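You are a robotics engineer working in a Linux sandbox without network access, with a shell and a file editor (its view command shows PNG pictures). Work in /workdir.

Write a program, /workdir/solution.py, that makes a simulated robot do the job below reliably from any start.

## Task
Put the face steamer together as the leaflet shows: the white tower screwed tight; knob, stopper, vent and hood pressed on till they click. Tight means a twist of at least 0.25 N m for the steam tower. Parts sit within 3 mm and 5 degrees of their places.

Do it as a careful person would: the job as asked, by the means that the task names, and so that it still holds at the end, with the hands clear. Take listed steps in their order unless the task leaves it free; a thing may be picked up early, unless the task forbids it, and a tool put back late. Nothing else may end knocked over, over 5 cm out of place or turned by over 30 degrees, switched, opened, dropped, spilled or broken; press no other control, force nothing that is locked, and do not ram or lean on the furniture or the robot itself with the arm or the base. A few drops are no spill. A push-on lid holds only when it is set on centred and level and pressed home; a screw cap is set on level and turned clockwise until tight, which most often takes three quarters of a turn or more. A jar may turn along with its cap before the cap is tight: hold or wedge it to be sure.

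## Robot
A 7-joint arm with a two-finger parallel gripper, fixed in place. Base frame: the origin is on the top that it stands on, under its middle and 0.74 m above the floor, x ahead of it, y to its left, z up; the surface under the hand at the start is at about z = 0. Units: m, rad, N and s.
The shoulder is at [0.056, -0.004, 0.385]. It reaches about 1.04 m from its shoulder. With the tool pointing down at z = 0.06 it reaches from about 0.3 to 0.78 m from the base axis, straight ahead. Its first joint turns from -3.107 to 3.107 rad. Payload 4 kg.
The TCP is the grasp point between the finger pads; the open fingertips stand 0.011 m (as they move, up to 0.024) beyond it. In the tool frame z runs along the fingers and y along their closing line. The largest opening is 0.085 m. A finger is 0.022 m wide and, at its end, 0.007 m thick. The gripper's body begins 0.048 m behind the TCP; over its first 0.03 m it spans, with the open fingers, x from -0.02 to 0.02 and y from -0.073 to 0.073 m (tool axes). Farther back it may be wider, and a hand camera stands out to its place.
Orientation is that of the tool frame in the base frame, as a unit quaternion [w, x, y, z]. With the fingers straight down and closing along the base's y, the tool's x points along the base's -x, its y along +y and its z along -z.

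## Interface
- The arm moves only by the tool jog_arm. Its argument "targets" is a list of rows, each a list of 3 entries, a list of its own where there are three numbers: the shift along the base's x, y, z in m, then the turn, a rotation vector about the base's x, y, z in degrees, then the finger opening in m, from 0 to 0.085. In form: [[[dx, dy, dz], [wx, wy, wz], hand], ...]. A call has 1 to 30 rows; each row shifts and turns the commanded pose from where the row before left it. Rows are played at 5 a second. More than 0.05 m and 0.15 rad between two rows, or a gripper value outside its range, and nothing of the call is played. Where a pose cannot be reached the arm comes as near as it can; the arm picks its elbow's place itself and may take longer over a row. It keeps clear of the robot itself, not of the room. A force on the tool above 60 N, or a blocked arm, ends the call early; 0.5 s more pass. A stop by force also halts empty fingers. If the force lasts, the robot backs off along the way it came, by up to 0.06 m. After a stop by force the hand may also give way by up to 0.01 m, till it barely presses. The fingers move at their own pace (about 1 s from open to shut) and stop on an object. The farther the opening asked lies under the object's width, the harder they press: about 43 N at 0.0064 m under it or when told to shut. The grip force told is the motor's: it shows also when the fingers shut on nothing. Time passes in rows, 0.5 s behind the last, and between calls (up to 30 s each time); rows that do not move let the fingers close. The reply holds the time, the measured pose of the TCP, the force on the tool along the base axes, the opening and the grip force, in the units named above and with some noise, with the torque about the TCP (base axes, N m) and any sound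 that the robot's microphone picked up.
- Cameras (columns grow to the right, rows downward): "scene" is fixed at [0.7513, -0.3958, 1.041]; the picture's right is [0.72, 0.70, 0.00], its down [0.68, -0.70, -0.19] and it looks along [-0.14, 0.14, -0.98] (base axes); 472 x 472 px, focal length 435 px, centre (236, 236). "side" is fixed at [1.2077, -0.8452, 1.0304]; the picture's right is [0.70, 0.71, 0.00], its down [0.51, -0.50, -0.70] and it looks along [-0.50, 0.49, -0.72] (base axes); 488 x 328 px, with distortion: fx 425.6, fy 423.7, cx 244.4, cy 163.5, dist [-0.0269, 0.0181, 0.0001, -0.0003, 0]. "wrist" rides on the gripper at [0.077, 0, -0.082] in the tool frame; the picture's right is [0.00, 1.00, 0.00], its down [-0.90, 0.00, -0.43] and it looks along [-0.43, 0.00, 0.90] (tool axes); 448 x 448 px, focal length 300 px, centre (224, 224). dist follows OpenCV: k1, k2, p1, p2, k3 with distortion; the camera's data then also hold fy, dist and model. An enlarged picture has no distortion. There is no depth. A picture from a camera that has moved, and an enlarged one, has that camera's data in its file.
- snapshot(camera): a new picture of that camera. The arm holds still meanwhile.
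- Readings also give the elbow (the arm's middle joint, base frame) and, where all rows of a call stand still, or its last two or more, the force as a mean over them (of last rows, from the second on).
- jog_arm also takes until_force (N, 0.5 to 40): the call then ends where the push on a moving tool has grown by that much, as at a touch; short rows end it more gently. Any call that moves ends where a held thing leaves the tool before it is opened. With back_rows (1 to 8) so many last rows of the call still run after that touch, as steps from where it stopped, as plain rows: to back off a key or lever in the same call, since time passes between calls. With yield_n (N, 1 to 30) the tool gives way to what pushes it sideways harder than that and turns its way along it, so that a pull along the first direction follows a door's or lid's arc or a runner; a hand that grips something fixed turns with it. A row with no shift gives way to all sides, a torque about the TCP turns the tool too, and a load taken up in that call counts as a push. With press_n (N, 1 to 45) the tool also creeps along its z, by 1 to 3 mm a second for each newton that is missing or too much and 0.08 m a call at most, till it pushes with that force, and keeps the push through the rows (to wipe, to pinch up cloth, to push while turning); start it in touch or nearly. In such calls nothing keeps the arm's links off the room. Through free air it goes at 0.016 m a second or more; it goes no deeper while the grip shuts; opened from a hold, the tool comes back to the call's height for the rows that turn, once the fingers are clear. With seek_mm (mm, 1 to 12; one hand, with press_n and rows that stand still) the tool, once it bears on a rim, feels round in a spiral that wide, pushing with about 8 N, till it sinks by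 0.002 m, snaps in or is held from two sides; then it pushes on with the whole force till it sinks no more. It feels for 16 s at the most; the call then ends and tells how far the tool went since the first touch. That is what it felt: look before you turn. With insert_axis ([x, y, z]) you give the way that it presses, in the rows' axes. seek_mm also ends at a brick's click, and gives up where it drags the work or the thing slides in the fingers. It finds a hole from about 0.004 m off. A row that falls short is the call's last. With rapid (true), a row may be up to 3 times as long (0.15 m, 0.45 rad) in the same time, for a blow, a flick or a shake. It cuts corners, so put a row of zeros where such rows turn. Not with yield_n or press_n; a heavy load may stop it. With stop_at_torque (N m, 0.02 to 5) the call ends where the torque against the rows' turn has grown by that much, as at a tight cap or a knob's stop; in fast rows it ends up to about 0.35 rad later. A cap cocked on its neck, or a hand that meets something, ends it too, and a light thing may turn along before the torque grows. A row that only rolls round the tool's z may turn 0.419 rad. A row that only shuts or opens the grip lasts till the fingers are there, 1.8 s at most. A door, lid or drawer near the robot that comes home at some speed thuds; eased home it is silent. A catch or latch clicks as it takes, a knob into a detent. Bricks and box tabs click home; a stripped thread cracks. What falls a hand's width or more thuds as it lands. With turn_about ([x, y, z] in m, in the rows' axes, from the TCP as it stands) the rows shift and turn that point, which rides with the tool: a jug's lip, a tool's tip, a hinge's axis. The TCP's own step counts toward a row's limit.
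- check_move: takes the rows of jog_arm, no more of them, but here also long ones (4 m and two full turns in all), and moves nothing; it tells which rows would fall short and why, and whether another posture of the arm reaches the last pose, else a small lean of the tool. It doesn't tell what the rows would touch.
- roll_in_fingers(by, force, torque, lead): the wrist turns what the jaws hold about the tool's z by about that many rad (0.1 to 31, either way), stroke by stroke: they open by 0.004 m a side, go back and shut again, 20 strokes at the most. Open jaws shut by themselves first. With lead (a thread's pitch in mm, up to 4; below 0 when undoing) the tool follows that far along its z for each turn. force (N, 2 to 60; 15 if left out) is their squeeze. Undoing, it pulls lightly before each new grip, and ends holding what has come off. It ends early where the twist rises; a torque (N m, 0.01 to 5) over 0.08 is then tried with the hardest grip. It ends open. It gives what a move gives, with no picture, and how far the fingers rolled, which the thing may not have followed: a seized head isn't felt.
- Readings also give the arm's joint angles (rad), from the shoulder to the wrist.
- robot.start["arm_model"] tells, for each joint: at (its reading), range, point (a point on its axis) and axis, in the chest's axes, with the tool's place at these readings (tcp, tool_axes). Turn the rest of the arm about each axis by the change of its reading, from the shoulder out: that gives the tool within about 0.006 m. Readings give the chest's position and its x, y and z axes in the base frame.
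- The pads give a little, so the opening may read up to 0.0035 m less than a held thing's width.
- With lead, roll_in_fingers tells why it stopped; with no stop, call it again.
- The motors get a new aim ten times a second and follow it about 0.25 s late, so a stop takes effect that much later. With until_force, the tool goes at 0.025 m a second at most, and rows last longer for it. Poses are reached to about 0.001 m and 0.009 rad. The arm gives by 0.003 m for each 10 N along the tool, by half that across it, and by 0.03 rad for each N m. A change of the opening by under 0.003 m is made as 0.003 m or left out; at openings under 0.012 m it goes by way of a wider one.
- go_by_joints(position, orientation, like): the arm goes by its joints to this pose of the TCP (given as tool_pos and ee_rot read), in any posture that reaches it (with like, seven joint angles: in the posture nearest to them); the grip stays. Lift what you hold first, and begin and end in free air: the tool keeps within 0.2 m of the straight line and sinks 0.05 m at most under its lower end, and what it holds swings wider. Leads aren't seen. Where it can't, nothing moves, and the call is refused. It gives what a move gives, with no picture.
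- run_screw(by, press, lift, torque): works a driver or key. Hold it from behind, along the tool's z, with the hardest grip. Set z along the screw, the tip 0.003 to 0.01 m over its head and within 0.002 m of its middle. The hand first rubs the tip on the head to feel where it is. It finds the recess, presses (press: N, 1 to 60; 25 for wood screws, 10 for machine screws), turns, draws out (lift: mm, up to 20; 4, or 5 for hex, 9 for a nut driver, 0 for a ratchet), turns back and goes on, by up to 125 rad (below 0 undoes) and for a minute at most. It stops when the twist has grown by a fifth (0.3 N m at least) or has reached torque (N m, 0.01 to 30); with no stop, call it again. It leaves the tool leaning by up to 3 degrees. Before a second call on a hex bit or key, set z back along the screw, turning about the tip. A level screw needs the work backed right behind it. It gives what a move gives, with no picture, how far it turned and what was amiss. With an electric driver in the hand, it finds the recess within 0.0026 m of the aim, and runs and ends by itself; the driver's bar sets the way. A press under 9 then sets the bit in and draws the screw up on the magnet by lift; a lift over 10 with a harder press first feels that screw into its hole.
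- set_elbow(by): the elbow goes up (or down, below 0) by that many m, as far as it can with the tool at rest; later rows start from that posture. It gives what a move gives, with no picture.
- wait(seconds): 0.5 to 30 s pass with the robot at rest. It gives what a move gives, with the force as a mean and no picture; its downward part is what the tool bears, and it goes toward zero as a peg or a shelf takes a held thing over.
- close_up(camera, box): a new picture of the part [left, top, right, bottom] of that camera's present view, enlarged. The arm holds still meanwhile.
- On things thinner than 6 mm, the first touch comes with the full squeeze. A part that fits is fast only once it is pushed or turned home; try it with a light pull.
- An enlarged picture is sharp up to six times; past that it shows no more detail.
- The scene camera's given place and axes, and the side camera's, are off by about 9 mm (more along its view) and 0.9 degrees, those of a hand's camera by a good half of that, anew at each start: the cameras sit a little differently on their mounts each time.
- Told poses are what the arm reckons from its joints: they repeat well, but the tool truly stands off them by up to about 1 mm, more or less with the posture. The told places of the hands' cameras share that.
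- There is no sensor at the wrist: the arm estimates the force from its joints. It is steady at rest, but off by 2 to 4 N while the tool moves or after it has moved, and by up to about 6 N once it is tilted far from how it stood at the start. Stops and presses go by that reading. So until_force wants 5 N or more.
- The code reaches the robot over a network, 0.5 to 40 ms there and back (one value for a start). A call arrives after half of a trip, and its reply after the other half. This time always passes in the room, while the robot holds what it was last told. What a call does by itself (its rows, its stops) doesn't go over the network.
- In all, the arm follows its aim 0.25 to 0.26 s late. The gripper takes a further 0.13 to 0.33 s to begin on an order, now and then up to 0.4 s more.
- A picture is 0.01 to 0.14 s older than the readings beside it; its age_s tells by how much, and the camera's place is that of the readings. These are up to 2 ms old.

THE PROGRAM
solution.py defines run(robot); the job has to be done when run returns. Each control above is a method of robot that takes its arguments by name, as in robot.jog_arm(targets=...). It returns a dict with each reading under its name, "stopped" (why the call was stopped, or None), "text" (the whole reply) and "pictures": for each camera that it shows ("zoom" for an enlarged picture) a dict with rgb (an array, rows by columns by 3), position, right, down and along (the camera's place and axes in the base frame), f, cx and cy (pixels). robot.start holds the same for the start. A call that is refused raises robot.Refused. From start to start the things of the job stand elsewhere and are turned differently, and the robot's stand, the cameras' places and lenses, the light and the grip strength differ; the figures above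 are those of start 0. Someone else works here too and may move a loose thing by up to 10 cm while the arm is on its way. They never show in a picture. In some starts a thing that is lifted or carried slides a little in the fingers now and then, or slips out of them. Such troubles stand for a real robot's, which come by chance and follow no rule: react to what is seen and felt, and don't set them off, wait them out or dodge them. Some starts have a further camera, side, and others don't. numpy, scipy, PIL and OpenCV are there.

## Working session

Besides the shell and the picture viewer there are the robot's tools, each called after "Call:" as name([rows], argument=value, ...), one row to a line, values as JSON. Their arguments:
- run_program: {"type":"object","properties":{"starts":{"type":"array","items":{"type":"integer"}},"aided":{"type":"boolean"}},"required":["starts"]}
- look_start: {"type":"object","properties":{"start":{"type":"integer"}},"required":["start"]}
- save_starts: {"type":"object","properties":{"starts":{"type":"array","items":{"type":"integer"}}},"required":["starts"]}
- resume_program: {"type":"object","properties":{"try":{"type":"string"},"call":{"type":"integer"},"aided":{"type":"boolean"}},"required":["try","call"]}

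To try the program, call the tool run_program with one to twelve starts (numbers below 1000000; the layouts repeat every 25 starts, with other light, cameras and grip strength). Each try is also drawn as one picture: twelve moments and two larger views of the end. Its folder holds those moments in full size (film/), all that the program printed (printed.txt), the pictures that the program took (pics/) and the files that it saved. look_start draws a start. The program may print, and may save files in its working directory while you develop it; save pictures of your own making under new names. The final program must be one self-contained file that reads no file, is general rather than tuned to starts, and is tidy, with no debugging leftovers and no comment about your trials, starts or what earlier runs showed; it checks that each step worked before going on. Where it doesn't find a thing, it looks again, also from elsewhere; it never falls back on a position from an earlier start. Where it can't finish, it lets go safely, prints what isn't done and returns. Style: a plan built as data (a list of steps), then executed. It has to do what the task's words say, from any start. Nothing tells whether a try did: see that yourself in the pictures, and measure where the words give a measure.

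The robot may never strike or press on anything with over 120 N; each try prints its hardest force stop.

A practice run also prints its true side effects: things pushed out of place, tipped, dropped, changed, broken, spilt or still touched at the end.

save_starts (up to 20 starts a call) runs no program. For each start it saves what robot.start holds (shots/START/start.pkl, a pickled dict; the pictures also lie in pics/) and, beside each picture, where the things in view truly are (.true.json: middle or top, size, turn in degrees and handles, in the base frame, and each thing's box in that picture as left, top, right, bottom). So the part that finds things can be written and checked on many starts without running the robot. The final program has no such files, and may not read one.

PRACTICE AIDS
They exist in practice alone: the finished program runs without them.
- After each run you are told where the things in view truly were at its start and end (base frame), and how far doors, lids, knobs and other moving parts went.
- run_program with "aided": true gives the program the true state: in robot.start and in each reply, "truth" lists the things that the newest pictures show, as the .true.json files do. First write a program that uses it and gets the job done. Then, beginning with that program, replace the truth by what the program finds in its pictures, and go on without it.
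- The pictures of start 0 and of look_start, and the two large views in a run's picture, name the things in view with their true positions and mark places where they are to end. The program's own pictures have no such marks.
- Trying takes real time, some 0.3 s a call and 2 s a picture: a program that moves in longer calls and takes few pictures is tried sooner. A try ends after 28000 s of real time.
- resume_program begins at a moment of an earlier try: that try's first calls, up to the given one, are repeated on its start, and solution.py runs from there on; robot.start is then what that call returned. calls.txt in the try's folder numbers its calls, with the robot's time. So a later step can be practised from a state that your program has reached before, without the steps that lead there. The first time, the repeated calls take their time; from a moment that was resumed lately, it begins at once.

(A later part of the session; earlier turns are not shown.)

```bash
cd /workdir; cat w/src/7_job.py
```

```text
# ------------------------------------------------------------------------------------- the job

# A step of the leaflet: the part, its seat on the base, the height of its foot (mm) when the hand lets
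# go of it and when it is home, how it is made fast, and for a push the jaws' gap and the height on
# the part (mm) at which the fingertips bear.
Step = namedtuple("Step", "part seat let_go home finish gap bear", defaults=(0, 0))
PLAN = [
    Step("knob", SteamerBase.SHAFT, 56.5, 53.6, "click", 0, 16),
    Step("filter", SteamerBase.NECK, 63, 28, "push", 0, 58),
    Step("seal", SteamerBase.NECK, 69, 52, "ease", 44.5, 8),
    Step("tower", SteamerBase.NECK, 66, 60, "screw"),
    Step("cup", SteamerBase.NECK, 112, 112, "rest"),
    Step("wick", SteamerBase.NECK, 118.5, 116, "rest"),
    Step("tank", SteamerBase.WELL, 28, 28, "rest"),
    Step("stopper", SteamerBase.WELL, 112.5, 111, "click", 0, 19.9),
    Step("vent", SteamerBase.NECK, 123.5, 122, "click", 0, 35),
    Step("hood", SteamerBase.NECK, 128, 127, "click", 63, 30),
]
TIGHT = 0.4  # N m; more than is asked for, since the arm only estimates it
ATTEMPTS = 10
LYING_COST = 2  # a part that is set down on its side has to be taken once more


class Job(Survey):
    """The steps of the assembly."""

    first_fit = first_match = None  # how the held part showed when it was taken
    regrip = False  # whether it is to be set down and taken anew

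    def assemble(self, step):
        """Do one step, going on after a setback from wherever the part then is."""
        for attempt in range(1, ATTEMPTS + 1):
            try:
                if step.part not in SHAPES["base"].fittings:
                    self.fetch(step)
                    self.insert(step)
                getattr(self, step.finish)(step)
                self.check(step)
                return
            except Setback as setback:
                print(f"{step.part}: {setback}")
                self.back_off(step)
                if attempt == ATTEMPTS:
                    raise

    def back_off(self, step):
        """Lift the hand clear. A part that has left the fingers is expected right under them."""
        with contextlib.suppress(Setback):
            self.rise()
        if self.held and not self.arm.holding:
            part, self.held, self.arm.loaded = self.carried(), None, False
            if norm(self.things["base"].pose.into(part.pose.p)[:2] - step.seat[:2]) < 0.012:
                self.note_fitted(step, step.let_go)
            else:
                part.pose = resting(part.name, part.centre * [1, 1, 0], 0, 0).pose
                self.lost.add(part.name)

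    def leave(self):
        """Set down whatever is still in the hand, and lift the hand clear."""
        with contextlib.suppress(Setback):
            if self.held:
                self.regrip = True
                self.put_down()
        with contextlib.suppress(Setback):
            if self.held:
                self.arm.feel(-UP * self.carried().centre[2], 6, 0.004)
                self.let_go(0.04)
        with contextlib.suppress(Setback):
            self.rise()

    # ----- taking and laying down

    def seated(self, step, height):
        """The step's part as it would stand on its seat at this height (mm)."""
        return Thing(step.part, Pose(self.find("base").pose.out(np.r_[step.seat[:2], height * MM]), np.eye(3)))

    def present_grasp(self):
        hold = HOLDS[self.held.name]
        return Grasp(self.in_hand.inverse(), hold.width, hold.width + hold.play, 0)

    def way_in(self, step, grasp):
        """The best way to set the part on its seat with this grasp, or None."""
        hold = HOLDS[step.part]
        fingers = grasp.tool.out(hand_skin(round(hold.width / MM))[0])
        if fingers[:, 2].min() < hold.fitting - 0.002 or grasp.tool.R[2, 2] > -0.8:
            return None
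        grasp = grasp._replace(opened=hold.width + hold.play, cost=0)
        return self.best_reach([self.seated(step, step.let_go)], [grasp], placing=True)

    def free_places(self, name, tilt):
        """The part at rest on bare places among the things, where it is easily reached."""
        view, radius = self.arm.look("scene"), SHAPES[name].size
        marked = view.detail * view.uncovered(self.arm.bodies("scene") + [self.things[name].skin])
        border = cv2.convexHull(np.array(self.seen_at, np.float32)[:, :2].copy())
        places = []
        for away, side in itertools.product(np.arange(0.36, 0.67, 0.03), np.arange(-110, 111, 4) * DEG):
            place = SHOULDER * [1, 1, 0] + about_z(side)[:, 0] * away
            disc = place + np.vstack([ring_points(radius * share, 0.01, 0.01)[0] for share in (0.3, 0.7, 1.1)])
            room = self.distance(disc, (name,), table=False).min()
            if cv2.pointPolygonTest(border, place[:2].tolist(), False) > 0 and room > 0.01:
                places.append((10 * view.read(marked, disc).mean() - 30 * room
                               + norm(place - self.things[name].centre), place))
        chosen = []
        for _, place in sorted(places, key=lambda entry: entry[0]):
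            if len(chosen) < 8 and all(norm(place - other) > 0.06 for other in chosen):
                chosen.append(place)
        if not tilt:
            return [resting(name, place, 0, 0) for place in chosen]
        lying = [resting(name, place, tilt * DEG, bearing(place) + heading * DEG)
                 for place in chosen for heading in (160, 180, 200)]
        return [thing for thing in lying
                if self.best_reach([thing], grasps(name, (30, -30, 45, -45, 60, -60)), placing=True)]

    def resting_places(self, name):
        """Bare places for the part, upright and on its side, each kind with what it adds in cost."""
        for tilt in sorted(LOOKS[name].tilts)[:2]:
            yield LYING_COST * bool(tilt), self.free_places(name, tilt)

    def best_pick(self, part, holds, onward, lowest=np.inf):
        """The way to take a part that costs least together with the onward move; or None."""
        best, tried = None, set()
        for reach in self.reaches([part], list(holds)):
            if reach.cost >= lowest:
                break
            key = reach.grasp.tool.p.tobytes() + reach.grasp.tool.R.tobytes()
            if key not in tried:
                tried.add(key)
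                then = onward(reach.grasp)
                if then and reach.cost + then.cost < lowest:
                    lowest = reach.cost + then.cost
                    best = reach._replace(cost=lowest)
        return best

    def choose_pick(self, step):
        """A way to take the part: to fit it if possible, else to set it where it can be taken better."""
        part = self.find(step.part)
        reach = self.best_pick(part, grasps(part.name, FITTING_LEANS, fitting=True),
                               lambda grasp: self.way_in(step, grasp)) if part.tilt < 0.6 else None
        for toll, places in () if reach else self.resting_places(part.name):
            reach = self.best_pick(part, grasps(part.name, ANY_LEANS),
                                   lambda grasp: self.best_reach(places, [grasp], placing=True),
                                   reach.cost - toll if reach else np.inf) or reach
        if reach is None:
            self.lost.add(part.name)
            raise Setback("there is no way to take it")
        return reach

    def fetch(self, step):
        """Get the part into the hand, held so that it can be fitted."""
        self.find("base")
        for _ in range(4):
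            if not self.held:
                self.pick(self.choose_pick(step))
            if not self.regrip and self.way_in(step, self.present_grasp()):
                return
            self.put_down()
        raise Setback("it can't be held so that it can be fitted")

    def pick(self, reach):
        arm, part, hold = self.arm, reach.part, HOLDS[reach.part.name]
        planned = part.centre
        arm.grip = reach.grasp.opened
        self.travel(self.above_all(reach.tool.shifted(UP * reach.rise)))
        self.scan()
        if self.things[part.name] is not part or self.room(reach.tool, hold.width, (part.name,)) < -0.002:
            raise Setback("things have been moved")
        for rise in (reach.rise, 0):
            arm.lower(self.hand_on(part, reach).shifted(UP * rise))
            if not self.sight(part, self.look_at(part)) or norm(part.centre - planned) > 0.012:
                self.lost.add(part.name)
                raise Setback("it is no longer where it was")
        arm.trim(self.hand_on(part, reach), 0.001)
        arm.set_grip(hold.width + 0.004)
        if not arm.close_on(hold.width, hold.squeeze) or not self.take_in_hand(part):
            arm.set_grip(reach.grasp.opened)
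            self.lost.add(part.name)
            raise Setback("the fingers did not close on it as they should")
        arm.shift(UP * 0.03, 0.015)

    @staticmethod
    def hand_on(part, reach):
        """The tool's pose for a reach, now that the part's pose is known better."""
        tools = [spun(part.pose, angle).times(reach.grasp.tool) for angle in spins(part.pose)]
        return min(tools, key=lambda tool: norm(turn_between(tool.R, reach.tool.R)))

    def look_at(self, part):
        return self.look(part.centre, 1.3 * part.shape.size + 0.008)

    def sight(self, part, view, free=None):
        """Fit a standing or lying part's pose from close by; returns whether it is there."""
        if free is None:
            free = ON_TABLE if part.tilt > 0.3 else freedom((10, 10, 0))
        others, fits = self.present(part.name), []
        near = best_shifts(part, view, others, 0.005, 0.001, unit(free[:3, :2].T), count=2)
        for shift, lengths in [(0, COARSE + FINE)] + [(shift, FINE) for _, shift in near]:
            trial = Thing(part.name, part.pose.shifted(shift))
            refine(trial, [view], others, free, lengths)
            fits.append((edge_match(trial, view, others)[0] - 0.03 * bool(fits), trial.pose))
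        match, part.pose = max(fits, key=lambda fit: fit[0])
        return match > 0.3

    def take_in_hand(self, part):
        """Note how a part that has just been gripped sits in the hand; returns whether it is there."""
        tool, view, free = self.arm.tool, self.look_at(part), None
        if not HOLDS[part.name].offset:
            part.pose = part.pose.shifted(-tool.R[:, 1] * tool.into(part.centre)[1])
        if part.name == "wick":  # it is squeezed out of round, so its sides don't tell where it is
            free = freedom((5, 0, 0), axes=np.column_stack([np.cross(tool.R[:, 1], UP), tool.R[:, 1], UP]))
        if not self.sight(part, view, free):
            return False
        self.lost.discard(part.name)
        self.held, self.in_hand, self.regrip = part, tool.inverse().times(part.pose), False
        self.first_match, pose = self.fit_in_hand(part.pose, view)
        self.first_fit = tool.inverse().times(pose)
        return True

    def fit_in_hand(self, pose, view):
        """How well, and at which pose near this one, a picture shows the part between the pads."""
        trial, others = Thing(self.held.name, pose), self.present(self.held.name)
        refine(trial, [view], others, freedom((3, 0, 3), (0, 4, 0), self.arm.tool.R), COARSE[2:] + FINE)
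        return edge_match(trial, view, others)[0], trial.pose

    def check_hold(self):
        """Compare the part with how it looked when it was taken, and follow it if it has slid."""
        part, tool = self.carried(), self.arm.tool
        if not self.arm.holding:
            raise Setback("it has slipped out of the fingers")
        view, others = self.look_at(part), self.present(part.name)
        before = tool.times(self.first_fit)
        match, pose = self.fit_in_hand(before, view)
        pads = tool.out(UP * (fingertip(self.arm.gap) - 0.008))
        bar = max(match + 0.15, 0.85 * self.first_match)
        for angle in np.array([0, -8, 8, -18, 18, -30, 30]) * DEG if match < 0.72 * self.first_match else ():
            trial = Thing(part.name, before.turned(tool.R[:, 1] * angle, pads))
            for _, shift in best_shifts(trial, view, others, 0.014, 0.0015, tool.R.T[::2], count=2):
                fit = self.fit_in_hand(trial.pose.shifted(shift), view)
                if fit[0] > max(match, bar):
                    match, pose = fit
        if match < 0.22:
            self.regrip = True
            raise Setback("it doesn't show in the fingers")
        points = view.edges(Thing(part.name, before), others, 300)[0]
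        change = pose.times(before.inverse())
        slide = norm(view.project(change.out(points)) - view.project(points)) * view.pixel_size(part.centre)
        if slide.mean() > 0.0007:
            part.pose = change.times(part.pose)
            self.in_hand, self.first_fit = tool.inverse().times(part.pose), tool.inverse().times(pose)
        if slide.mean() > 0.006:
            self.regrip = True
            raise Setback("it has slid in the fingers")

    def put_down(self):
        """Set the part in the hand on a bare place, upright if possible."""
        arm, part = self.arm, self.held
        ways = [(reach.cost + toll, reach) for toll, places in self.resting_places(part.name)
                for reach in [self.best_reach(places, [self.present_grasp()], placing=True)] if reach]
        if not ways:
            raise Setback("there is no place to set it down")
        reach = min(ways, key=lambda way: way[0])[1]
        self.travel(self.above_all(reach.tool.shifted(UP * reach.rise)))
        if not self.regrip:
            self.check_hold()
        reach = self.best_reach([reach.part], [self.present_grasp()], placing=True) or reach
        arm.follow(blend(arm.aim, reach.tool.shifted(UP * 0.008), 0.012), until_force=9)
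        for _ in range(2):
            height = arm.tool.p[2] - reach.tool.p[2]
            if height > 0.004:
                arm.feel(-UP * (height + (0.003 if part.name == "wick" else 0.012)), 6)
        if self.regrip or abs(arm.tool.p[2] - reach.tool.p[2]) > 0.005:
            self.lost.add(part.name)
        try:
            self.let_go(part.shape.height)
        finally:
            part.pose = Pose(np.r_[part.pose.p[:2], reach.part.pose.p[2]], reach.part.pose.R)

    def let_go(self, rise):
        hold = HOLDS[self.carried().name]
        self.held = None
        self.arm.set_grip(hold.width + hold.play)
        self.arm.shift(UP * min(rise, 0.04), 0.015)

    # ----- fitting

    def come_over(self, step, reach):
        """Bring the hand high over a seat, and see that the base is still there."""
        base = self.find("base")
        self.travel(self.above_all(reach.tool.shifted(UP * reach.rise)))
        self.scan()
        if "base" in self.lost or self.things["base"] is not base:
            raise Setback("the base has been moved")

    def sight_seat(self, step):
        """Fit the base's pose from close by, round a seat."""
        base = self.things["base"]
        top = np.r_[step.seat[:2], base.shape.top_at(step.seat)]
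        before = base.pose.out(top)
        view, others = self.look(before, max(0.055, 1.5 * SHAPES[step.part].radius)), self.present("base")
        refine(base, [view], others, freedom((5, 5, 0), (0, 0, 1)), COARSE[1:] + FINE)
        if edge_match(base, view, others)[0] < 0.35 or norm(base.pose.out(top) - before) > 0.006:
            self.lost.add("base")
            raise Setback("the base is no longer where it was")

    def tool_over(self, step, reach, grasp, height):
        """The tool's pose, facing as in the reach, with the part over its seat at this height (mm)."""
        tool = self.seated(step, height).pose.times(grasp.tool)
        heading = turn_between(tool.R, reach.tool.R)[2]
        for _ in range(3):
            heading += turn_between(about_z(heading) @ tool.R, reach.tool.R)[2]
        return tool.turned(UP * heading, self.seated(step, height).pose.p)

    def foot_height(self):
        return self.carried().pose.p[2] / MM

    def insert(self, step):
        """Set the part in the hand on its seat, and let go of it."""
        arm, base = self.arm, SHAPES["base"]
        reach = self.way_in(step, self.present_grasp())
        self.come_over(step, reach)
        self.check_hold()
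        if not self.way_in(step, self.present_grasp()):
            raise Setback("it has slid too far in the fingers")
        top = base.top_at(step.seat) / MM
        arm.lower(self.tool_over(step, reach, self.present_grasp(), top + 12))
        self.sight_seat(step)
        over = self.tool_over(step, reach, self.present_grasp(), top + 4)
        arm.lower(over)
        arm.trim(over)
        arm.clicked = False
        firmest = float(np.clip(0.5 * arm.grip_force, 14, 26))
        for force, stuck_above in ((6, np.inf), (12, top - 3), (firmest, 0)):
            if self.foot_height() > step.let_go + 1.5:
                arm.feel(UP * (step.let_go - 3 - self.foot_height()) * MM, force)
            if self.foot_height() > max(step.let_go + 2, stuck_above):
                arm.press(12, 2, seek_mm=3)
                arm.press(2, 4)
        self.check_hold()
        if self.foot_height() > step.let_go + 2.5 or self.held.tilt > 9 * DEG:
            self.regrip = True
            raise Setback("it does not go onto its seat")
        height = max(self.foot_height(), step.home)
        self.note_fitted(step, height)
        self.let_go(0.03)

    def note_fitted(self, step, height):
        self.things.pop(step.part, None)
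        SHAPES["base"].fittings[step.part] = (np.r_[step.seat[:2], height * MM], SHAPES[step.part])

    def rest(self, step):
        """A part that only rests on its seat needs nothing more."""

    def click(self, step):
        self.push(step)
        if not self.arm.clicked:
            raise Setback("it did not click")

    def come_to_push(self, step, reach):
        """Bring the fingertips just over a part that stands on its seat."""
        self.rise()
        self.arm.grip = reach.grasp.opened
        self.come_over(step, reach)
        self.sight_seat(step)
        top = self.see_on_seat(step).skin[:, 2].max() / MM
        over = self.tool_over(step, reach, reach.grasp, top - step.bear + 5)
        self.arm.lower(over)
        self.arm.trim(over)

    def pushed_to(self, reach):
        """The height (mm) of the foot of the part on which the fingertips bear."""
        return self.arm.tool.times(reach.grasp.tool.inverse()).p[2] / MM

    def ways_to_push(self, step):
        holds = list(pushes(step.gap * MM, step.bear * MM))
        ways = self.reaches([self.seated(step, step.home)], holds, placing=True)
        first = next(ways, None)
        if first is None:
            raise Setback("there is no way to press on it")
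        across = (way for way in ways if abs(way.tool.R[:, 1] @ first.tool.R[:, 1]) < 0.3)
        return itertools.chain([first], itertools.islice(across, 1))

    def end_push(self, step, reach):
        self.arm.press(2, 5)
        height = self.pushed_to(reach)
        self.note_fitted(step, max(height, step.home))
        self.arm.shift(UP * 0.03, 0.015)
        if height > step.home + 2:
            raise Setback(f"it stands {height - step.home:.0f} mm too high")

    def push(self, step):
        """Press on a part from above, harder and harder, till it clicks or is home."""
        arm, reach = self.arm, next(self.ways_to_push(step))
        self.come_to_push(step, reach)
        arm.feel(UP * (step.home - 5 - self.pushed_to(reach)) * MM, 6)
        for force in (15, 25, 35, 45):
            for _ in range(6):
                before = self.pushed_to(reach)
                arm.press(force)
                if before - self.pushed_to(reach) < 1.5:
                    break
            if self.pushed_to(reach) < step.home + 1.5 and (arm.clicked or step.finish == "push"):
                break
        else:
            arm.follow([arm.aim.shifted(-UP * depth * MM) for depth in (1, 2, 3, 3, 3)])
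        self.end_push(step, reach)

    def ease(self, step):
        """Work a ring down its neck a little at a time, from two sides in turn so that it can't cock."""
        arm, ways = self.arm, list(self.ways_to_push(step))
        self.come_to_push(step, ways[0])
        height, force = self.pushed_to(ways[0]) - 5, 12
        for count, reach in zip(range(12), itertools.cycle(ways)):
            if count:
                self.travel(self.above_all(reach.tool))
                over = self.tool_over(step, reach, reach.grasp, step.let_go + 4)
                arm.lower(over)
                arm.trim(over)
            goal = height - 3.5 if height > step.home + 9 else step.home - 2
            arm.feel(UP * (goal - 0.3 * force - self.pushed_to(reach)) * MM, force)
            before, height = height, self.pushed_to(reach)
            if height < step.home + 1.5:
                break
            if before - height < 1:
                force = min(force + 7, 40)
        arm.press(force + 5)
        self.end_push(step, reach)

    def stroke(self, step):
        """Tool poses along a clockwise stroke with the fingers round the tower."""
        tower, hold, strokes = self.seated(step, step.home + 3), HOLDS[step.part], []
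        angles = np.arange(0, -2 * np.pi, -2 * np.pi / 64)
        for lean in FITTING_LEANS:
            grasp = next(grasps(step.part, [lean], fitting=True))
            tools = [spun(tower.pose, angle).times(grasp.tool) for angle in angles]
            costs = np.array([self.strain(tool) if min(self.room(tool.shifted(UP * lift), hold.width + hold.play, over=tower)
                                                  for lift in (0, 0.04)) > 0.003 else np.inf for tool in tools])
            for first, count in itertools.product(range(64), (25, 18, 12, 8, 5)):
                arc = np.arange(first, first + count) % 64
                strokes.append((costs[arc].max() + 25 / count, grasp, [tools[index] for index in arc]))
            cost, grasp, tools = min(strokes, key=lambda entry: entry[0])
            if cost < 2:
                break
        if cost == np.inf:
            raise Setback("there is no room to turn it")
        return Reach(cost, tower, grasp, tools[0], 0.04), tools

    def screw(self, step):
        """Turn the tower clockwise, stroke by stroke and pressing down on it, till it is tight."""
        arm, hold = self.arm, HOLDS[step.part]
        reach, tools = self.stroke(step)
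        arm.grip = hold.width + hold.play
        self.come_over(step, reach)
        self.sight_seat(step)
        self.see_on_seat(step)
        self.mind_elbow([tool.shifted(UP * reach.rise) for tool in tools])
        turned, tight = 0.0, False
        while not tight and turned < 8 * np.pi:
            start = self.tool_over(step, reach, reach.grasp, step.home + 3)
            shift = start.p - tools[0].p
            arm.lower(start)
            arm.trim(start, 0.001)
            if not arm.close_on(hold.width, hold.squeeze):
                arm.set_grip(hold.width + hold.play)
                raise Setback("the fingers did not close on it")
            try:
                tight = self.twist([tool.shifted(shift) for tool in tools[1:]])
            finally:
                arm.press(2, 4)
                arm.set_grip(hold.width + hold.play)
            done = [tool.shifted(shift) for tool in tools[:1 + closest(tools, arm.tool)]]
            turned += max(len(done), 3) * 2 * np.pi / 64
            if not tight:
                arm.move(done[::-1])
                self.sight_seat(step)
        arm.shift(UP * 0.04, 0.015)
        if not tight:
            raise Setback("it does not get tight")
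        self.note_fitted(step, step.home)

    def twist(self, tools):
        """One stroke through these poses; returns whether it ended with the tower tight."""
        arm = self.arm
        force = float(np.clip(0.4 * arm.grip_force, 12, 22))
        down = dict(press_n=force, insert_axis=[0, 0, -1])
        axis = self.seated(PLAN[3], 0).pose.p
        bias = []
        for _ in range(3):
            arm.press(force, 2)
            bias.append(arm.reading["wrist_torque"][2])
        offset = arm.aim.p - tools[0].p
        if not arm.follow([tool.shifted(offset) for tool in tools], stop_at_torque=0.35, **down):
            return False
        firm = []
        for _ in range(14):
            arm.follow([arm.aim.turned(-UP * 0.025, axis)] * 3, **down)
            firm.append(arm.reading["wrist_torque"][2] - np.mean(bias) > TIGHT)
            if sum(firm[-6:]) == 4:
                return True
        return False

    # ----- checking

    def see_on_seat(self, step):
        """A fitted part at the height and tilt that a picture shows. If it isn't there, it is lost."""
        base, (place, _) = self.things["base"], SHAPES["base"].fittings.pop(step.part)
        expected = Thing(step.part, Pose(base.pose.out(place), np.eye(3)))
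        view, others = self.look(expected.centre + UP * 0.005, 1.3 * expected.shape.size + 0.012), self.present()

        def fitted(pose):
            part = Thing(step.part, pose)
            refine(part, [view], others, freedom((0.5, 0.5, 2), (3, 3, 0)), COARSE[2:] + FINE)
            return edge_match(part, view, others)[0], part

        match, part = fitted(expected.pose)
        bar = match + 0.1
        rise = base.shape.top_at(step.seat) - place[2]
        for lean in level_grid(10 * DEG, 10 * DEG, 10 * DEG).reshape(-1, 3) if match < 0.66 else ():
            trial = Thing(step.part, expected.pose.turned(lean, expected.centre).shifted(UP * rise / 2))
            for _, shift in best_shifts(trial, view, others, rise / 2 + 0.003, 0.0015, np.array([UP, 0 * UP]), 1):
                fit = fitted(trial.pose.shifted(shift))
                if fit[0] > max(match, bar):
                    match, part = fit
        if match < 0.35:
            self.things[step.part] = part
            self.lost.add(step.part)
            raise Setback("it is not on its seat")
        self.note_fitted(step, place[2] / MM)
        return part

    def check(self, step):
        """See that a part sits at its place. One that only rests there amiss is to be taken again."""
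        self.rise()
        with contextlib.suppress(Setback):
            self.sight_seat(step)
        self.find("base")
        part = self.see_on_seat(step)
        if part.pose.p[2] / MM > step.home + 4 or part.tilt > 6 * DEG:
            if step.finish == "rest":
                del SHAPES["base"].fittings[step.part]
                self.things[step.part] = part
            raise Setback("it does not sit right")
        self.note_fitted(step, step.home)
        print(f"{step.part}: in place")


def run(robot):
    SHAPES["base"] = SteamerBase()
    job, steps = Job(Arm(robot)), list(PLAN)
    try:
        job.look_round()
        while steps:
            job.assemble(steps[0])
            steps.pop(0)
    except Setback as setback:
        print(f"Stopped: {setback}. Not fitted: {', '.join(step.part for step in steps)}.")
    finally:
        job.leave()
```

```bash
cd /workdir; cat w/src/2_shapes.py; cat w/src/6_survey.py
```

```text
# ------------------------------------------------------------------------------------- the things

class SteamerBase:
    """A rounded box with the tank's well, the boiler's neck, the knob's shaft and the fitted parts."""

    NECK = np.array([-42, 8, 52]) * MM
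    SHAFT = np.array([8, -37, 52]) * MM
    WELL = np.array([50, 12, 28]) * MM
    ROUNDING = 0.0063
    MIDDLE = np.array([0, 0, 26.7]) * MM
    CORE = np.array([92.2, 56.2, 25.3]) * MM - ROUNDING
    centre, radius = MIDDLE, 0.108

    def __init__(self):
        self.fittings = {
            "neck": (self.NECK, Lathe([(16.4, 0), (21.2, 0), (21.2, 18.5), (19.7, 20), (17.9, 20),
                                       (16.4, 18.5)])),
            "shaft": (self.SHAFT, Lathe([(0, 0), (11.3, 0), (11.3, 0.9), (10.7, 1.5), (3, 1.5),
                                         (3, 9.5), (2.2, 10.3), (0, 10.3)]))}
        self.hollows = [
            (self.WELL, Lathe([(0, 0), (25.6, 0), (25.6, 22.5), (27.1, 24), (27.1, 27), (0, 27)])),
            (self.NECK - UP * 0.024, Lathe([(0, 0), (16.4, 0), (16.4, 27), (0, 27)]))]
        self.skin = self.MIDDLE + (self.CORE + self.ROUNDING) * box_surface((9, 6, 3))

    @property
    def height(self):
        return self.top_at(self.NECK)

    @property
    def size(self):
        return max(0.11, np.hypot(0.095, self.height - self.MIDDLE[2]))

    def top_at(self, seat):
        """How high the base, with what is fitted to it, stands at a seat."""
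        return max([self.NECK[2]] + [place[2] + fitting.height for place, fitting in self.fittings.values()
                                     if np.allclose(place[:2], seat[:2])])

    def distance(self, points):
        distance = box_distance(points, self.MIDDLE, self.CORE) - self.ROUNDING
        for place, hollow in self.hollows:
            distance = np.maximum(distance, -hollow.distance(points - place))
        for place, fitting in self.fittings.values():
            distance = np.minimum(distance, fitting.distance(points - place))
        return distance

    def outline(self, eye, step):
        pieces = []
        for place, fitting in self.fittings.values():
            points, directions = fitting.outline(eye - place, step)
            pieces.append((points + place, directions))
        for radius, height in self.hollows[0][1].rings[:3]:
            points, directions = ring_points(radius, height, step)
            pieces.append((points + self.WELL, directions))
        axes = np.eye(3)
        for i, a, b, sign in itertools.product(range(3), (-1, 1), (-1, 1), (-1, 1)):
            u, v, along = axes[i - 1] * a, axes[i - 2] * b, axes[i] * self.CORE
            middle = self.MIDDLE + (u + v) * self.CORE
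            sight = (eye - middle) * (1 - axes[i])
            sine = min(1, self.ROUNDING / norm(sight))
            normal = unit(sight) * sine + sign * np.cross(axes[i], unit(sight)) * np.sqrt(1 - sine ** 2)
            if normal @ u >= 0 and normal @ v >= 0:
                middle = middle + normal * self.ROUNDING
                pieces.append(line_points(middle - along, middle + along, step))
        return joined(pieces)


class Leaflet:
    """A card on a folded stand. It faces -y, and the wall is behind it."""

    WALL = 0.107
    FOOT = np.array([0, -0.0965, 0])
    FACE = np.array([[0.21, 0, 0], unit(np.array([0, 0.186, 0.265])) * 0.297])
    MARGIN = 0.005
    centre, size, radius, height = UP * 0.133, 0.27, 0.23, 0.265

    def __init__(self):
        self.corners = self.on_face(np.array([(-1, 0), (1, 0), (1, 1), (-1, 1)]))
        self.skin = np.vstack([self.corners, self.corners * [1, -1, 0]])

    def on_face(self, shares):
        """Points on the card, from -1 to 1 across it and from 0 to 1 up it."""
        return self.FOOT + shares @ self.FACE

    def distance(self, points):
        x, y, z = np.moveaxis(points, -1, 0)
        front = (points - self.FOOT) @ unit(np.cross(*self.FACE))
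        card = np.max([np.abs(x) - self.FACE[0, 0], front, z - self.height, self.FOOT[1] - y], 0)
        return np.minimum(card, self.WALL - y) - self.MARGIN

    def outline(self, eye, step):
        return joined([line_points(a, b, step) for a, b in zip(self.corners, np.roll(self.corners, 1, 0))])


SHAPES = {
    "base": SteamerBase(),
    "leaflet": Leaflet(),
    "knob": Lathe([(0, 9), (3.2, 9), (3.2, 0), (12.85, 0), (12.4, 15.5), (8, 16.25), (0, 16.25)],
                  [(6.45, 16.25), (8, 16.25)]),
    "filter": Lathe([(0, 0), (15.3, 0), (16, 0.7), (16, 33.3), (6, 33.3), (6, 56.8), (4.8, 58),
                     (0, 58)], [(16, 29.9)]),
    "seal": Lathe([(21.5, 0.9), (22.4, 0), (26.3, 0), (27.1, 0.8), (27.1, 7.2), (26.3, 8),
                   (22.4, 8), (21.5, 7.1)]),
    "tower": Lathe([(22.3, 0), (26.8, 0), (26.8, 62), (22, 62), (22, 74), (18.2, 74), (17, 72.8),
                    (17, 56), (22.3, 56)], [(26.8, 16.4)]),
    "cup": Lathe([(0, 0), (15.8, 0), (16.4, 0.6), (16.4, 22.2), (20.1, 22.2), (20.1, 29.9),
                  (14.5, 29.9), (13.2, 28.6), (13.2, 4), (0, 4)]),
    "wick": Lathe([(0, 0), (11.4, 0), (12.6, 1.2), (12.6, 34.8), (11.4, 36), (0, 36)]),
    "tank": Lathe([(0, 0), (24, 0), (25.2, 1.2), (25.2, 73.3), (21.6, 80.5), (13.2, 83.3),
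                   (13.2, 92), (10.8, 92), (10.8, 60), (0, 60)]),
    "stopper": Lathe([(0, 0), (9.8, 0), (10.6, 0.8), (10.6, 8.7), (14.8, 8.7), (14.8, 18.3),
                      (13.6, 19.9), (0, 19.9)]),
    "vent": Lathe([(22.4, 0), (29, 0), (29, 3), (25.4, 3), (25.4, 34), (24.4, 35), (0, 35), (0, 32),
                   (22.4, 32)]),
    "hood": Lathe([(26, 0), (29.2, 0), (29.2, 13.8), (53.2, 54), (53.2, 65.1), (52.3, 66),
                   (50.2, 66), (50.2, 53.8), (26, 13.8)]),
}

# How a part is held: its width between the pads, the band of heights that they may bear on, how far
# down the fingertips may go when it is to be fitted, the pads' distance from its axis, and by how
# much the jaws close under its width to hold it and open over its width to let it go.
Hold = namedtuple("Hold", "width low high fitting offset squeeze play")
HOLDS = {name: Hold(*np.array(values) * MM) for name, values in {
    "knob": (25.6, 2.5, 16, 3, 0, 8, 10),
    "filter": (12, 35, 58, 45, 0, 8, 10),
    "seal": (7.9, 2, 8, 3.5, 22.8, 8, 5),
    "tower": (53.6, 28, 62, 32, 0, 8, 12),
    "cup": (40, 14, 30, 23.5, 0, 8, 10),
    "wick": (25, 10, 34, 27.5, 0, 5, 10),
    "tank": (50.4, 42, 73, 48, 0, 8, 10),
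    "stopper": (30, 5, 18, 10.5, 0, 8, 10),
    "vent": (50.6, 7, 33, 10, 0, 8, 12),
    "hood": (4, 55, 66, 55, 51.3, 8, 10),
}.items()}


class Thing:
    """A shape at a pose."""

    def __init__(self, name, pose):
        self.name, self.shape, self.pose = name, SHAPES[name], pose

    @property
    def centre(self):
        return self.pose.out(self.shape.centre)

    @property
    def tilt(self):
        return np.arccos(np.clip(self.pose.R[2, 2], -1, 1))

    @property
    def skin(self):
        return self.pose.out(self.shape.skin)

    def distance(self, points):
        return self.shape.distance(self.pose.into(points))


# ------------------------------------------------------------------------------------- the robot

SHOULDER = np.array([0.06, 0.0, 0.385])
UPPER_ARM, FOREARM, WRIST_TO_TCP = 0.4208, 0.3143, 0.3095
WRIST_RANGE = (0.256, 0.722)
JOINT_LIMITS = np.array([3.05, 2.2, 3.05, 2.7, 3.05, 2.04, 3.05])
LINK_RADIUS = 0.055
# Lamps stand out from the wall: this high, this far, and no nearer than this to the robot's axis.
LAMP_HEIGHT, LAMP_REACH, LAMP_GAP = 0.68, 0.39, 0.29
HEADROOM = 0.575  # the wrist stays this low
STAND = (np.array([-0.09, 0.0, 0.0]), np.array([0.215, 0.125, 0.1]))
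CAMERA = Pose(np.array([0.077, 0.0, -0.082]),
              np.column_stack([[0, 1, 0], unit(np.array([-0.903, 0, -0.43])),
                               unit(np.array([-0.43, 0, 0.903]))]))
FINGERS_DOWN = np.diag([1.0, -1.0, -1.0])
OPEN = 0.085


def fingertip(gap):
    """How far the fingertips stand beyond the TCP."""
    return np.interp(gap / MM, (0, 12, 25, 40, 55, 70, 85),
                     (23.9, 24.1, 23.7, 22.3, 19.8, 16.2, 10.8)) * MM


@lru_cache(None)
def hand_boxes(gap_mm):
    """The hand as boxes (centre, half size) in the tool frame; the first four are the fingers."""
    y, z = gap_mm / 2, fingertip(gap_mm * MM) / MM
    paired = [(11, y, y + 7, z - 38, z), (7.5, y + 7, y + 14, z - 46, z - 6),
              (18, y + 1, y + 14, z - 50, z - 38), (14, y + 14, y + 32, z - 60, z - 41)]
    spans = [((-x, x), sorted((s * y0, s * y1)), (z0, z1))
             for x, y0, y1, z0, z1 in paired for s in (-1, 1)]
    spans += [((-20, 20), (-70, 70), (-96, -48)), ((-38, 38), (-38, 38), (-160, -97)),
              ((36, 97), (-16, 16), (-120, -80)), ((-56, -32), (-18, 18), (-121, -81)),
              ((30, 78), (-50, 50), (-172, -133)), ((-42, 42), (-42, 42), (-350, -160))]
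    spans = np.array(spans) * MM
    return list(zip(spans.mean(2), (spans[..., 1] - spans[..., 0]) / 2))


@lru_cache(None)
def hand_skin(gap_mm):
    """Points on the hand's surface, and for each whether it lies on a finger."""
    points, on_finger = [], []
    for index, (centre, half) in enumerate(hand_boxes(gap_mm)):
        step = 0.008 if index < 4 else 0.014 if index < 9 else 0.025
        points.append(centre + half * box_surface(np.ceil(2 * half / step).astype(int) + 1))
        on_finger += [index < 4] * len(points[-1])
    return np.vstack(points), np.array(on_finger)


def bearing(point):
    """The direction of a point as seen from the arm's first joint."""
    return np.arctan2(point[1] - SHOULDER[1], point[0] - SHOULDER[0])


def tool_axes(heading, lean=0.0):
    """The tool with its camera on the side of this heading and the fingers leaning that way."""
    return about_z(heading) @ about_y(-lean) @ FINGERS_DOWN


def posture(tool):
    """The joint angles that reach this pose with the elbow up, or None."""
    wrist = tool.p - WRIST_TO_TCP * tool.R[:, 2] - SHOULDER
    span = norm(wrist)
    if not WRIST_RANGE[0] <= span <= WRIST_RANGE[1] or wrist[2] + SHOULDER[2] > HEADROOM:
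        return None
    first = np.arctan2(wrist[1], wrist[0])
    elbow = np.arccos((span ** 2 - UPPER_ARM ** 2 - FOREARM ** 2) / (2 * UPPER_ARM * FOREARM))
    second = (np.arctan2(norm(wrist[:2]), wrist[2])
              - np.arctan2(FOREARM * np.sin(elbow), UPPER_ARM + FOREARM * np.cos(elbow)))
    rest = (about_z(first) @ about_y(second + elbow)).T @ tool.R @ about_z(np.pi)
    roll = np.arctan(rest[1, 2] / (rest[0, 2] + 1e-9)) if norm(rest[:2, 2]) > 0.02 else 0.0
    rest = about_z(-roll) @ rest
    bend = np.arctan2(rest[0, 2], rest[2, 2])
    twist = -np.arctan2(rest[1, 0], rest[1, 1])
    return np.array([first, second, 0, elbow, -roll, bend, twist]) if abs(bend) < 1.92 else None


def linkage(joints):
    """The places of the arm's joints at these angles, the tool's pose, and how they move it."""
    place, R, places, axes = SHOULDER, np.eye(3), [], []
    for angle, sign, length in zip(joints, (1, 1, -1, 1, -1, 1, -1),
                                   (0, UPPER_ARM, 0, FOREARM, 0, WRIST_TO_TCP, 0)):
        places.append(place)
        axes.append(sign * R[:, 1 if length else 2])
        R = R @ (about_y if length else about_z)(sign * angle)
        place = place + length * R[:, 2]
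    slopes = np.c_[np.cross(axes, place - np.array(places)), axes].T
    return np.array(places), Pose(place, R @ about_z(np.pi)), slopes


def foresee(joints, poses):
    """The joint angles through these poses, as the arm finds them: with the least motion."""
    for pose in poses:
        for share in (0.5, 1, 1):
            _, tool, slopes = linkage(joints)
            miss = np.r_[pose.p - tool.p, turn_between(tool.R, pose.R)]
            joints = joints + share * np.linalg.lstsq(slopes, miss, rcond=0.01)[0]
        yield joints


def swing(joints):
    """How far the elbow is swung to the right from its highest place."""
    elbow, wrist = linkage(joints)[0][[3, 5]] - SHOULDER
    right = unit(np.cross(wrist, UP))
    return np.arctan2(elbow @ right, elbow @ np.cross(right, unit(wrist)))


def swings(joints, side):
    """The postures, step by step, that swing the elbow to one side while the tool stays at rest."""
    tool, way = linkage(joints)[1], side * np.eye(7)[2]
    for _ in range(24):
        free = np.linalg.svd(linkage(joints)[2])[2][-1]
        way = free * np.sign(free @ way)
        before, joints = swing(joints), next(foresee(joints + 0.4 * way, [tool]))
        if abs(swing(joints)) > max(1.5, abs(before)):
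            return
        yield joints


def to_polar(tool):
    """A pose as bearing, radius, height, lean (two numbers) and twist, which blend well on a path."""
    side = bearing(tool.p)
    R = about_z(-side) @ tool.R @ FINGERS_DOWN
    lean = swing_to(R[:, 2])
    twist = turn(-lean) @ R
    return np.array([side, norm((tool.p - SHOULDER)[:2]), tool.p[2], lean[0], lean[1],
                     np.arctan2(twist[1, 0], twist[0, 0])])


def from_polar(polar):
    """The pose for these polar numbers, drawn in or pushed out as far as the arm's reach demands."""
    side, radius, height, lean_x, lean_y, twist = polar
    R = turn([lean_x, lean_y, 0]) @ about_z(twist) @ FINGERS_DOWN
    back = WRIST_TO_TCP * R[:, 2]
    across = back[1] ** 2 + (height - back[2] - SHOULDER[2]) ** 2
    near, far = (back[0] + np.sqrt(max(span ** 2 - across, 0.1 ** 2))
                 for span in (WRIST_RANGE[0] + 1e-5, WRIST_RANGE[1] - 1e-5))
    place = about_z(side) @ [np.clip(radius, near, far), 0, height] + SHOULDER * [1, 1, 0]
    return Pose(place, about_z(side) @ R)



# ------------------------------------------------------------------------------------- finding things

CALIBRATION_VIEWS = ((-130, 0), (-65, 0), (0, 25), (0, -10), (65, 0), (130, 0))
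MOUNT_SPREAD = np.repeat([0.006, 0.012], 3)
MOVE_LIMIT = 0.13  # how far away a thing is looked for first when it has left its place


class Survey(Cell):
    """Finding the things and keeping track of them. `lost` names those whose place is not known."""

    def __init__(self, arm):
        super().__init__(arm)
        self.lost, self.seen_at = set(LOOKS), []
        self.look_alikes = {name: [] for name in LOOKS}
        self.calibrated = False

    @property
    def free(self):
        """How a fit may move a thing; till the camera is calibrated, its height is unsure too."""
        return ON_TABLE if self.calibrated else ROUGH

    def look(self, at=None, size=None):
        self.carried()
        return self.arm.look("wrist", at, size)

    def present(self, *names):
        return self.others(*self.lost, *names)

    def loose(self):
        """The names of the things that should stand on the table, apart from the leaflet."""
        return [name for name in LOOKS if name not in SHAPES["base"].fittings
                and not (self.held and self.held.name == name) and (self.calibrated or name == "base")]

    def masks(self, name):
        """The corners of the known things, which hide the table where this one is looked for."""
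        bodies = [thing.skin for thing in self.present(name)]
        if name != "base" and "base" not in self.lost:
            base = self.things["base"]
            bodies += [base.pose.out(place + fitting.skin) for place, fitting in base.shape.fittings.values()]
        return bodies

    def scan(self, thorough=()):
        """Take a picture, check the things that should show in it, and look for the others."""
        view = self.look()
        for name in [name for name in self.loose() if name in self.lost or not self.track(name, view)]:
            self.spot(name, view, name in thorough)
        return view

    def track(self, name, view):
        """Whether a picture shows a thing at its place; if it should but doesn't, the thing is lost."""
        thing, others = self.things[name], self.present(name)
        trial = Thing(name, thing.pose)
        refine(trial, [view], others, ON_TABLE, COARSE)
        edges, share = edge_match(trial, view, others)
        edges *= edges > 0.6 or colour_match(trial, view, others) > 0.35
        if share > 0.45 and norm(thing.centre - view.eye.p) < 0.42:
            if edges > 0.4:
                thing.pose = trial.pose
            elif edges < 0.27:
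                self.lost.add(name)
        return share > 0.15 and edges > 0.4

    def spot(self, name, view, thorough):
        """Look for a thing in a picture, and note its pose if an enlarged picture bears it out."""
        last, looks, hand = self.things.get(name), LOOKS[name], self.arm.bodies("wrist")
        count = {GREY: 8, WHITE: 4}.get(looks.paint, 3)
        places = hints(view, name, view.uncovered(self.masks(name) + hand), self.middle, count)
        if thorough and name != "base" and "base" not in self.lost:  # it may have fallen on the base
            base = self.things["base"]
            top = (1 - view.uncovered([base.skin])) * view.uncovered(hand)
            places += [place for place in hints(view, name, top, base.pose.out(UP * base.shape.NECK), count)
                       if base.distance(place[None] - UP * 0.005) < 0]
        if name not in self.lost:
            places = [place for place in places if norm((place - last.centre)[:2]) < MOVE_LIMIT]
        tilts = looks.tilts if thorough else [round(last.tilt / DEG) if last else looks.tilts[0]]
        tried, known = [], [] if thorough else self.look_alikes[name]
        for score, thing in candidates(view, name, places, tilts, self.present(name), self.free):
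            if score < (0.28 if name in self.lost else 0.42) or len(tried) > 1 + thorough:
                return
            if all(norm(thing.centre - place) > 0.008 for place in tried + known):
                tried.append(thing.centre)
                if self.confirm(thing):
                    self.things[name] = thing
                    self.lost.discard(name)
                    self.seen_at.append(thing.centre)
                    return

    def confirm(self, thing):
        """Fit a thing's pose in an enlarged picture; returns whether it is that thing."""
        view, others = self.look(thing.centre, 1.3 * thing.shape.size), self.present(thing.name)
        refine(thing, [view], others, self.free, COARSE + FINE)
        edges, share = edge_match(thing, view, others)
        if edges < 0.4 and share > 0.6:
            self.look_alikes[thing.name].append(thing.centre)
        needed = (0.6 if LOOKS[thing.name].paint == GREY else 0.5) + 0.25 * (1 - share)
        return edges > needed and share > 0.5

    def vantage(self, target, turned):
        """A pose from which the camera sees a place, best on the side given by `turned`; or None."""
        tools = [(heading, viewpoint(target, heading, lean, 0.29)) for heading, lean in itertools.product(
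            np.arange(-150, 151, 30) * DEG, np.array([0, 15, -12, -25, 30, 45, 60]) * DEG)]
        tools.sort(key=lambda entry: self.strain(entry[1]) + 0.4 * abs(entry[0] - turned))
        return self.first_in_reach(self.above_all(tool) for _, tool in tools)

    def first_in_reach(self, tools):
        return next((tool for tool in tools if self.strain(tool) < np.inf
                     and self.room_in_transit(tool) > 0.02 and self.route(tool)), None)

    def places_for(self, name):
        """Where to look for a thing: round its last place, where the scene camera hints, everywhere."""
        last = self.things.get(name)
        if last:
            yield last.centre * [1, 1, 0]
        for _ in range(2):
            view, robot = self.arm.look("scene"), self.arm.bodies("scene")
            self.align(view, robot)
            yield from hints(view, name, view.uncovered(self.masks(name) + robot), self.middle, 4)
        grid = self.middle + level_grid(0.5, 0.5, 0.1).reshape(-1, 3)
        grid = grid[(norm(grid - self.middle) < 0.55) & (self.distance(grid + UP * 0.01, table=False) > 0)]
        yield from sorted(grid, key=lambda place: norm(place - (last.centre if last else self.middle)))

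    def find(self, name, rounds=((False, 0.0), (True, 1.5))):
        """A thing at its present place; it is looked for if it is lost."""
        for thorough, turned in rounds if name in self.lost else ():
            views, thorough = [], thorough or name in self.things
            for place in self.places_for(name):
                if not any(view.shows(view.project(place), 70) and norm(view.eye.p - place) < 0.38
                           and not view.behind_hand(place[None])[0] for view in views):
                    tool = self.vantage(place, turned)
                    if tool is not None:
                        self.travel(tool)
                        views.append(self.scan([name] * thorough))
                    if name not in self.lost:
                        return self.things[name]
        if name in self.lost:
            raise Setback(f"the {name} can't be found")
        return self.things[name]

    def look_round(self):
        """Draw the hand in, facing the work, and find the leaflet and the things from there."""
        arm, scene = self.arm, self.arm.look("scene")
        self.middle = scene.at_height(scene.middle, 0)
        shots = [(scene, arm.bodies("scene"))]
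        start, end = to_polar(arm.tool), np.array([bearing(self.middle), 0.38, 0.22, 0, 0, 0])
        start[5] = arm.joints[6] + wrap(start[5] - arm.joints[6])
        end[5] = np.copysign(2.3, start[5])
        low = start + 0.15 * (end - start)
        low[2] = min(start[2], 0.26)
        arm.move(sweep(start, low) + sweep(low, end))
        for twist in np.linspace(end[5], -end[5], 4):
            self.go(sweep(to_polar(arm.aim), np.r_[end[:5], twist]))
            shots.append((self.scan() if "base" in self.lost else self.look(), arm.bodies("wrist")))
        shots.append((arm.look("scene"), arm.bodies("scene")))
        if "base" in self.lost:
            self.place_leaflet(shots)
        self.find("base")
        self.place_leaflet(shots)
        self.calibrate()
        for name in self.loose():
            with contextlib.suppress(Setback):
                self.find(name)
        self.place_leaflet(shots)

    def align(self, view, robot):
        """Set the scene camera's place right by the known things that the robot doesn't hide."""
        clear = view.uncovered(robot)
        shifts = [shift for thing in self.present("leaflet") if view.read(clear, thing.skin).mean() > 0.7
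                  for _, shift in best_shifts(thing, view, [], 0.045, 0.003, count=1)]
        if shifts:
            view.mount[:3] -= np.median(shifts, 0) @ view.told.R

    def place_leaflet(self, shots):
        """Find the leaflet in these pictures, the first and last of them from the scene camera."""
        views, things = [view for view, _ in shots], self.present("leaflet")
        self.align(*shots[0])
        self.align(*shots[-1])
        signs = [leaflet_signs(view, view.uncovered(bodies + [thing.skin for thing in things]))
                 for view, bodies in shots]
        self.things["leaflet"] = find_leaflet(views, signs, self.middle)
        shoulder, middle = self.things["leaflet"].pose.into(np.array([SHOULDER, self.middle]))
        self.tuck = np.sign(middle[0] - shoulder[0]) * (shoulder[1] > Leaflet.WALL - LAMP_REACH)

    def calibrate(self):
        """Find how the hand's camera really sits, from pictures of the base from several sides."""
        for _ in range(4):
            base, views = self.find("base"), []
            target = base.pose.p * [1, 1, 0] + UP * 0.05
            for heading, lean in CALIBRATION_VIEWS:
                tool = self.first_in_reach(
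                    viewpoint(target, share * heading * DEG, (lean + more) * DEG, 0.23)
                    for more in (0, 12, -12, 24, -24) for share in (1, 0.7))
                if tool is not None:
                    self.travel(tool)
                    views.append(self.look(target, 0.125))
            base.pose = Pose(target * [1, 1, 0], base.pose.R)
            refine(base, views, [], ON_TABLE, (0.004, 0.004) + COARSE + FINE, MOUNT_SPREAD)
            self.calibrated = len(views) > 2 and all(edge_match(base, view, [])[0] > 0.5 for view in views)
            if self.calibrated:
                return
            self.arm.mounts["wrist"][:] = 0
            self.lost.add("base")
        raise Setback("the hand's camera can't be calibrated")
```

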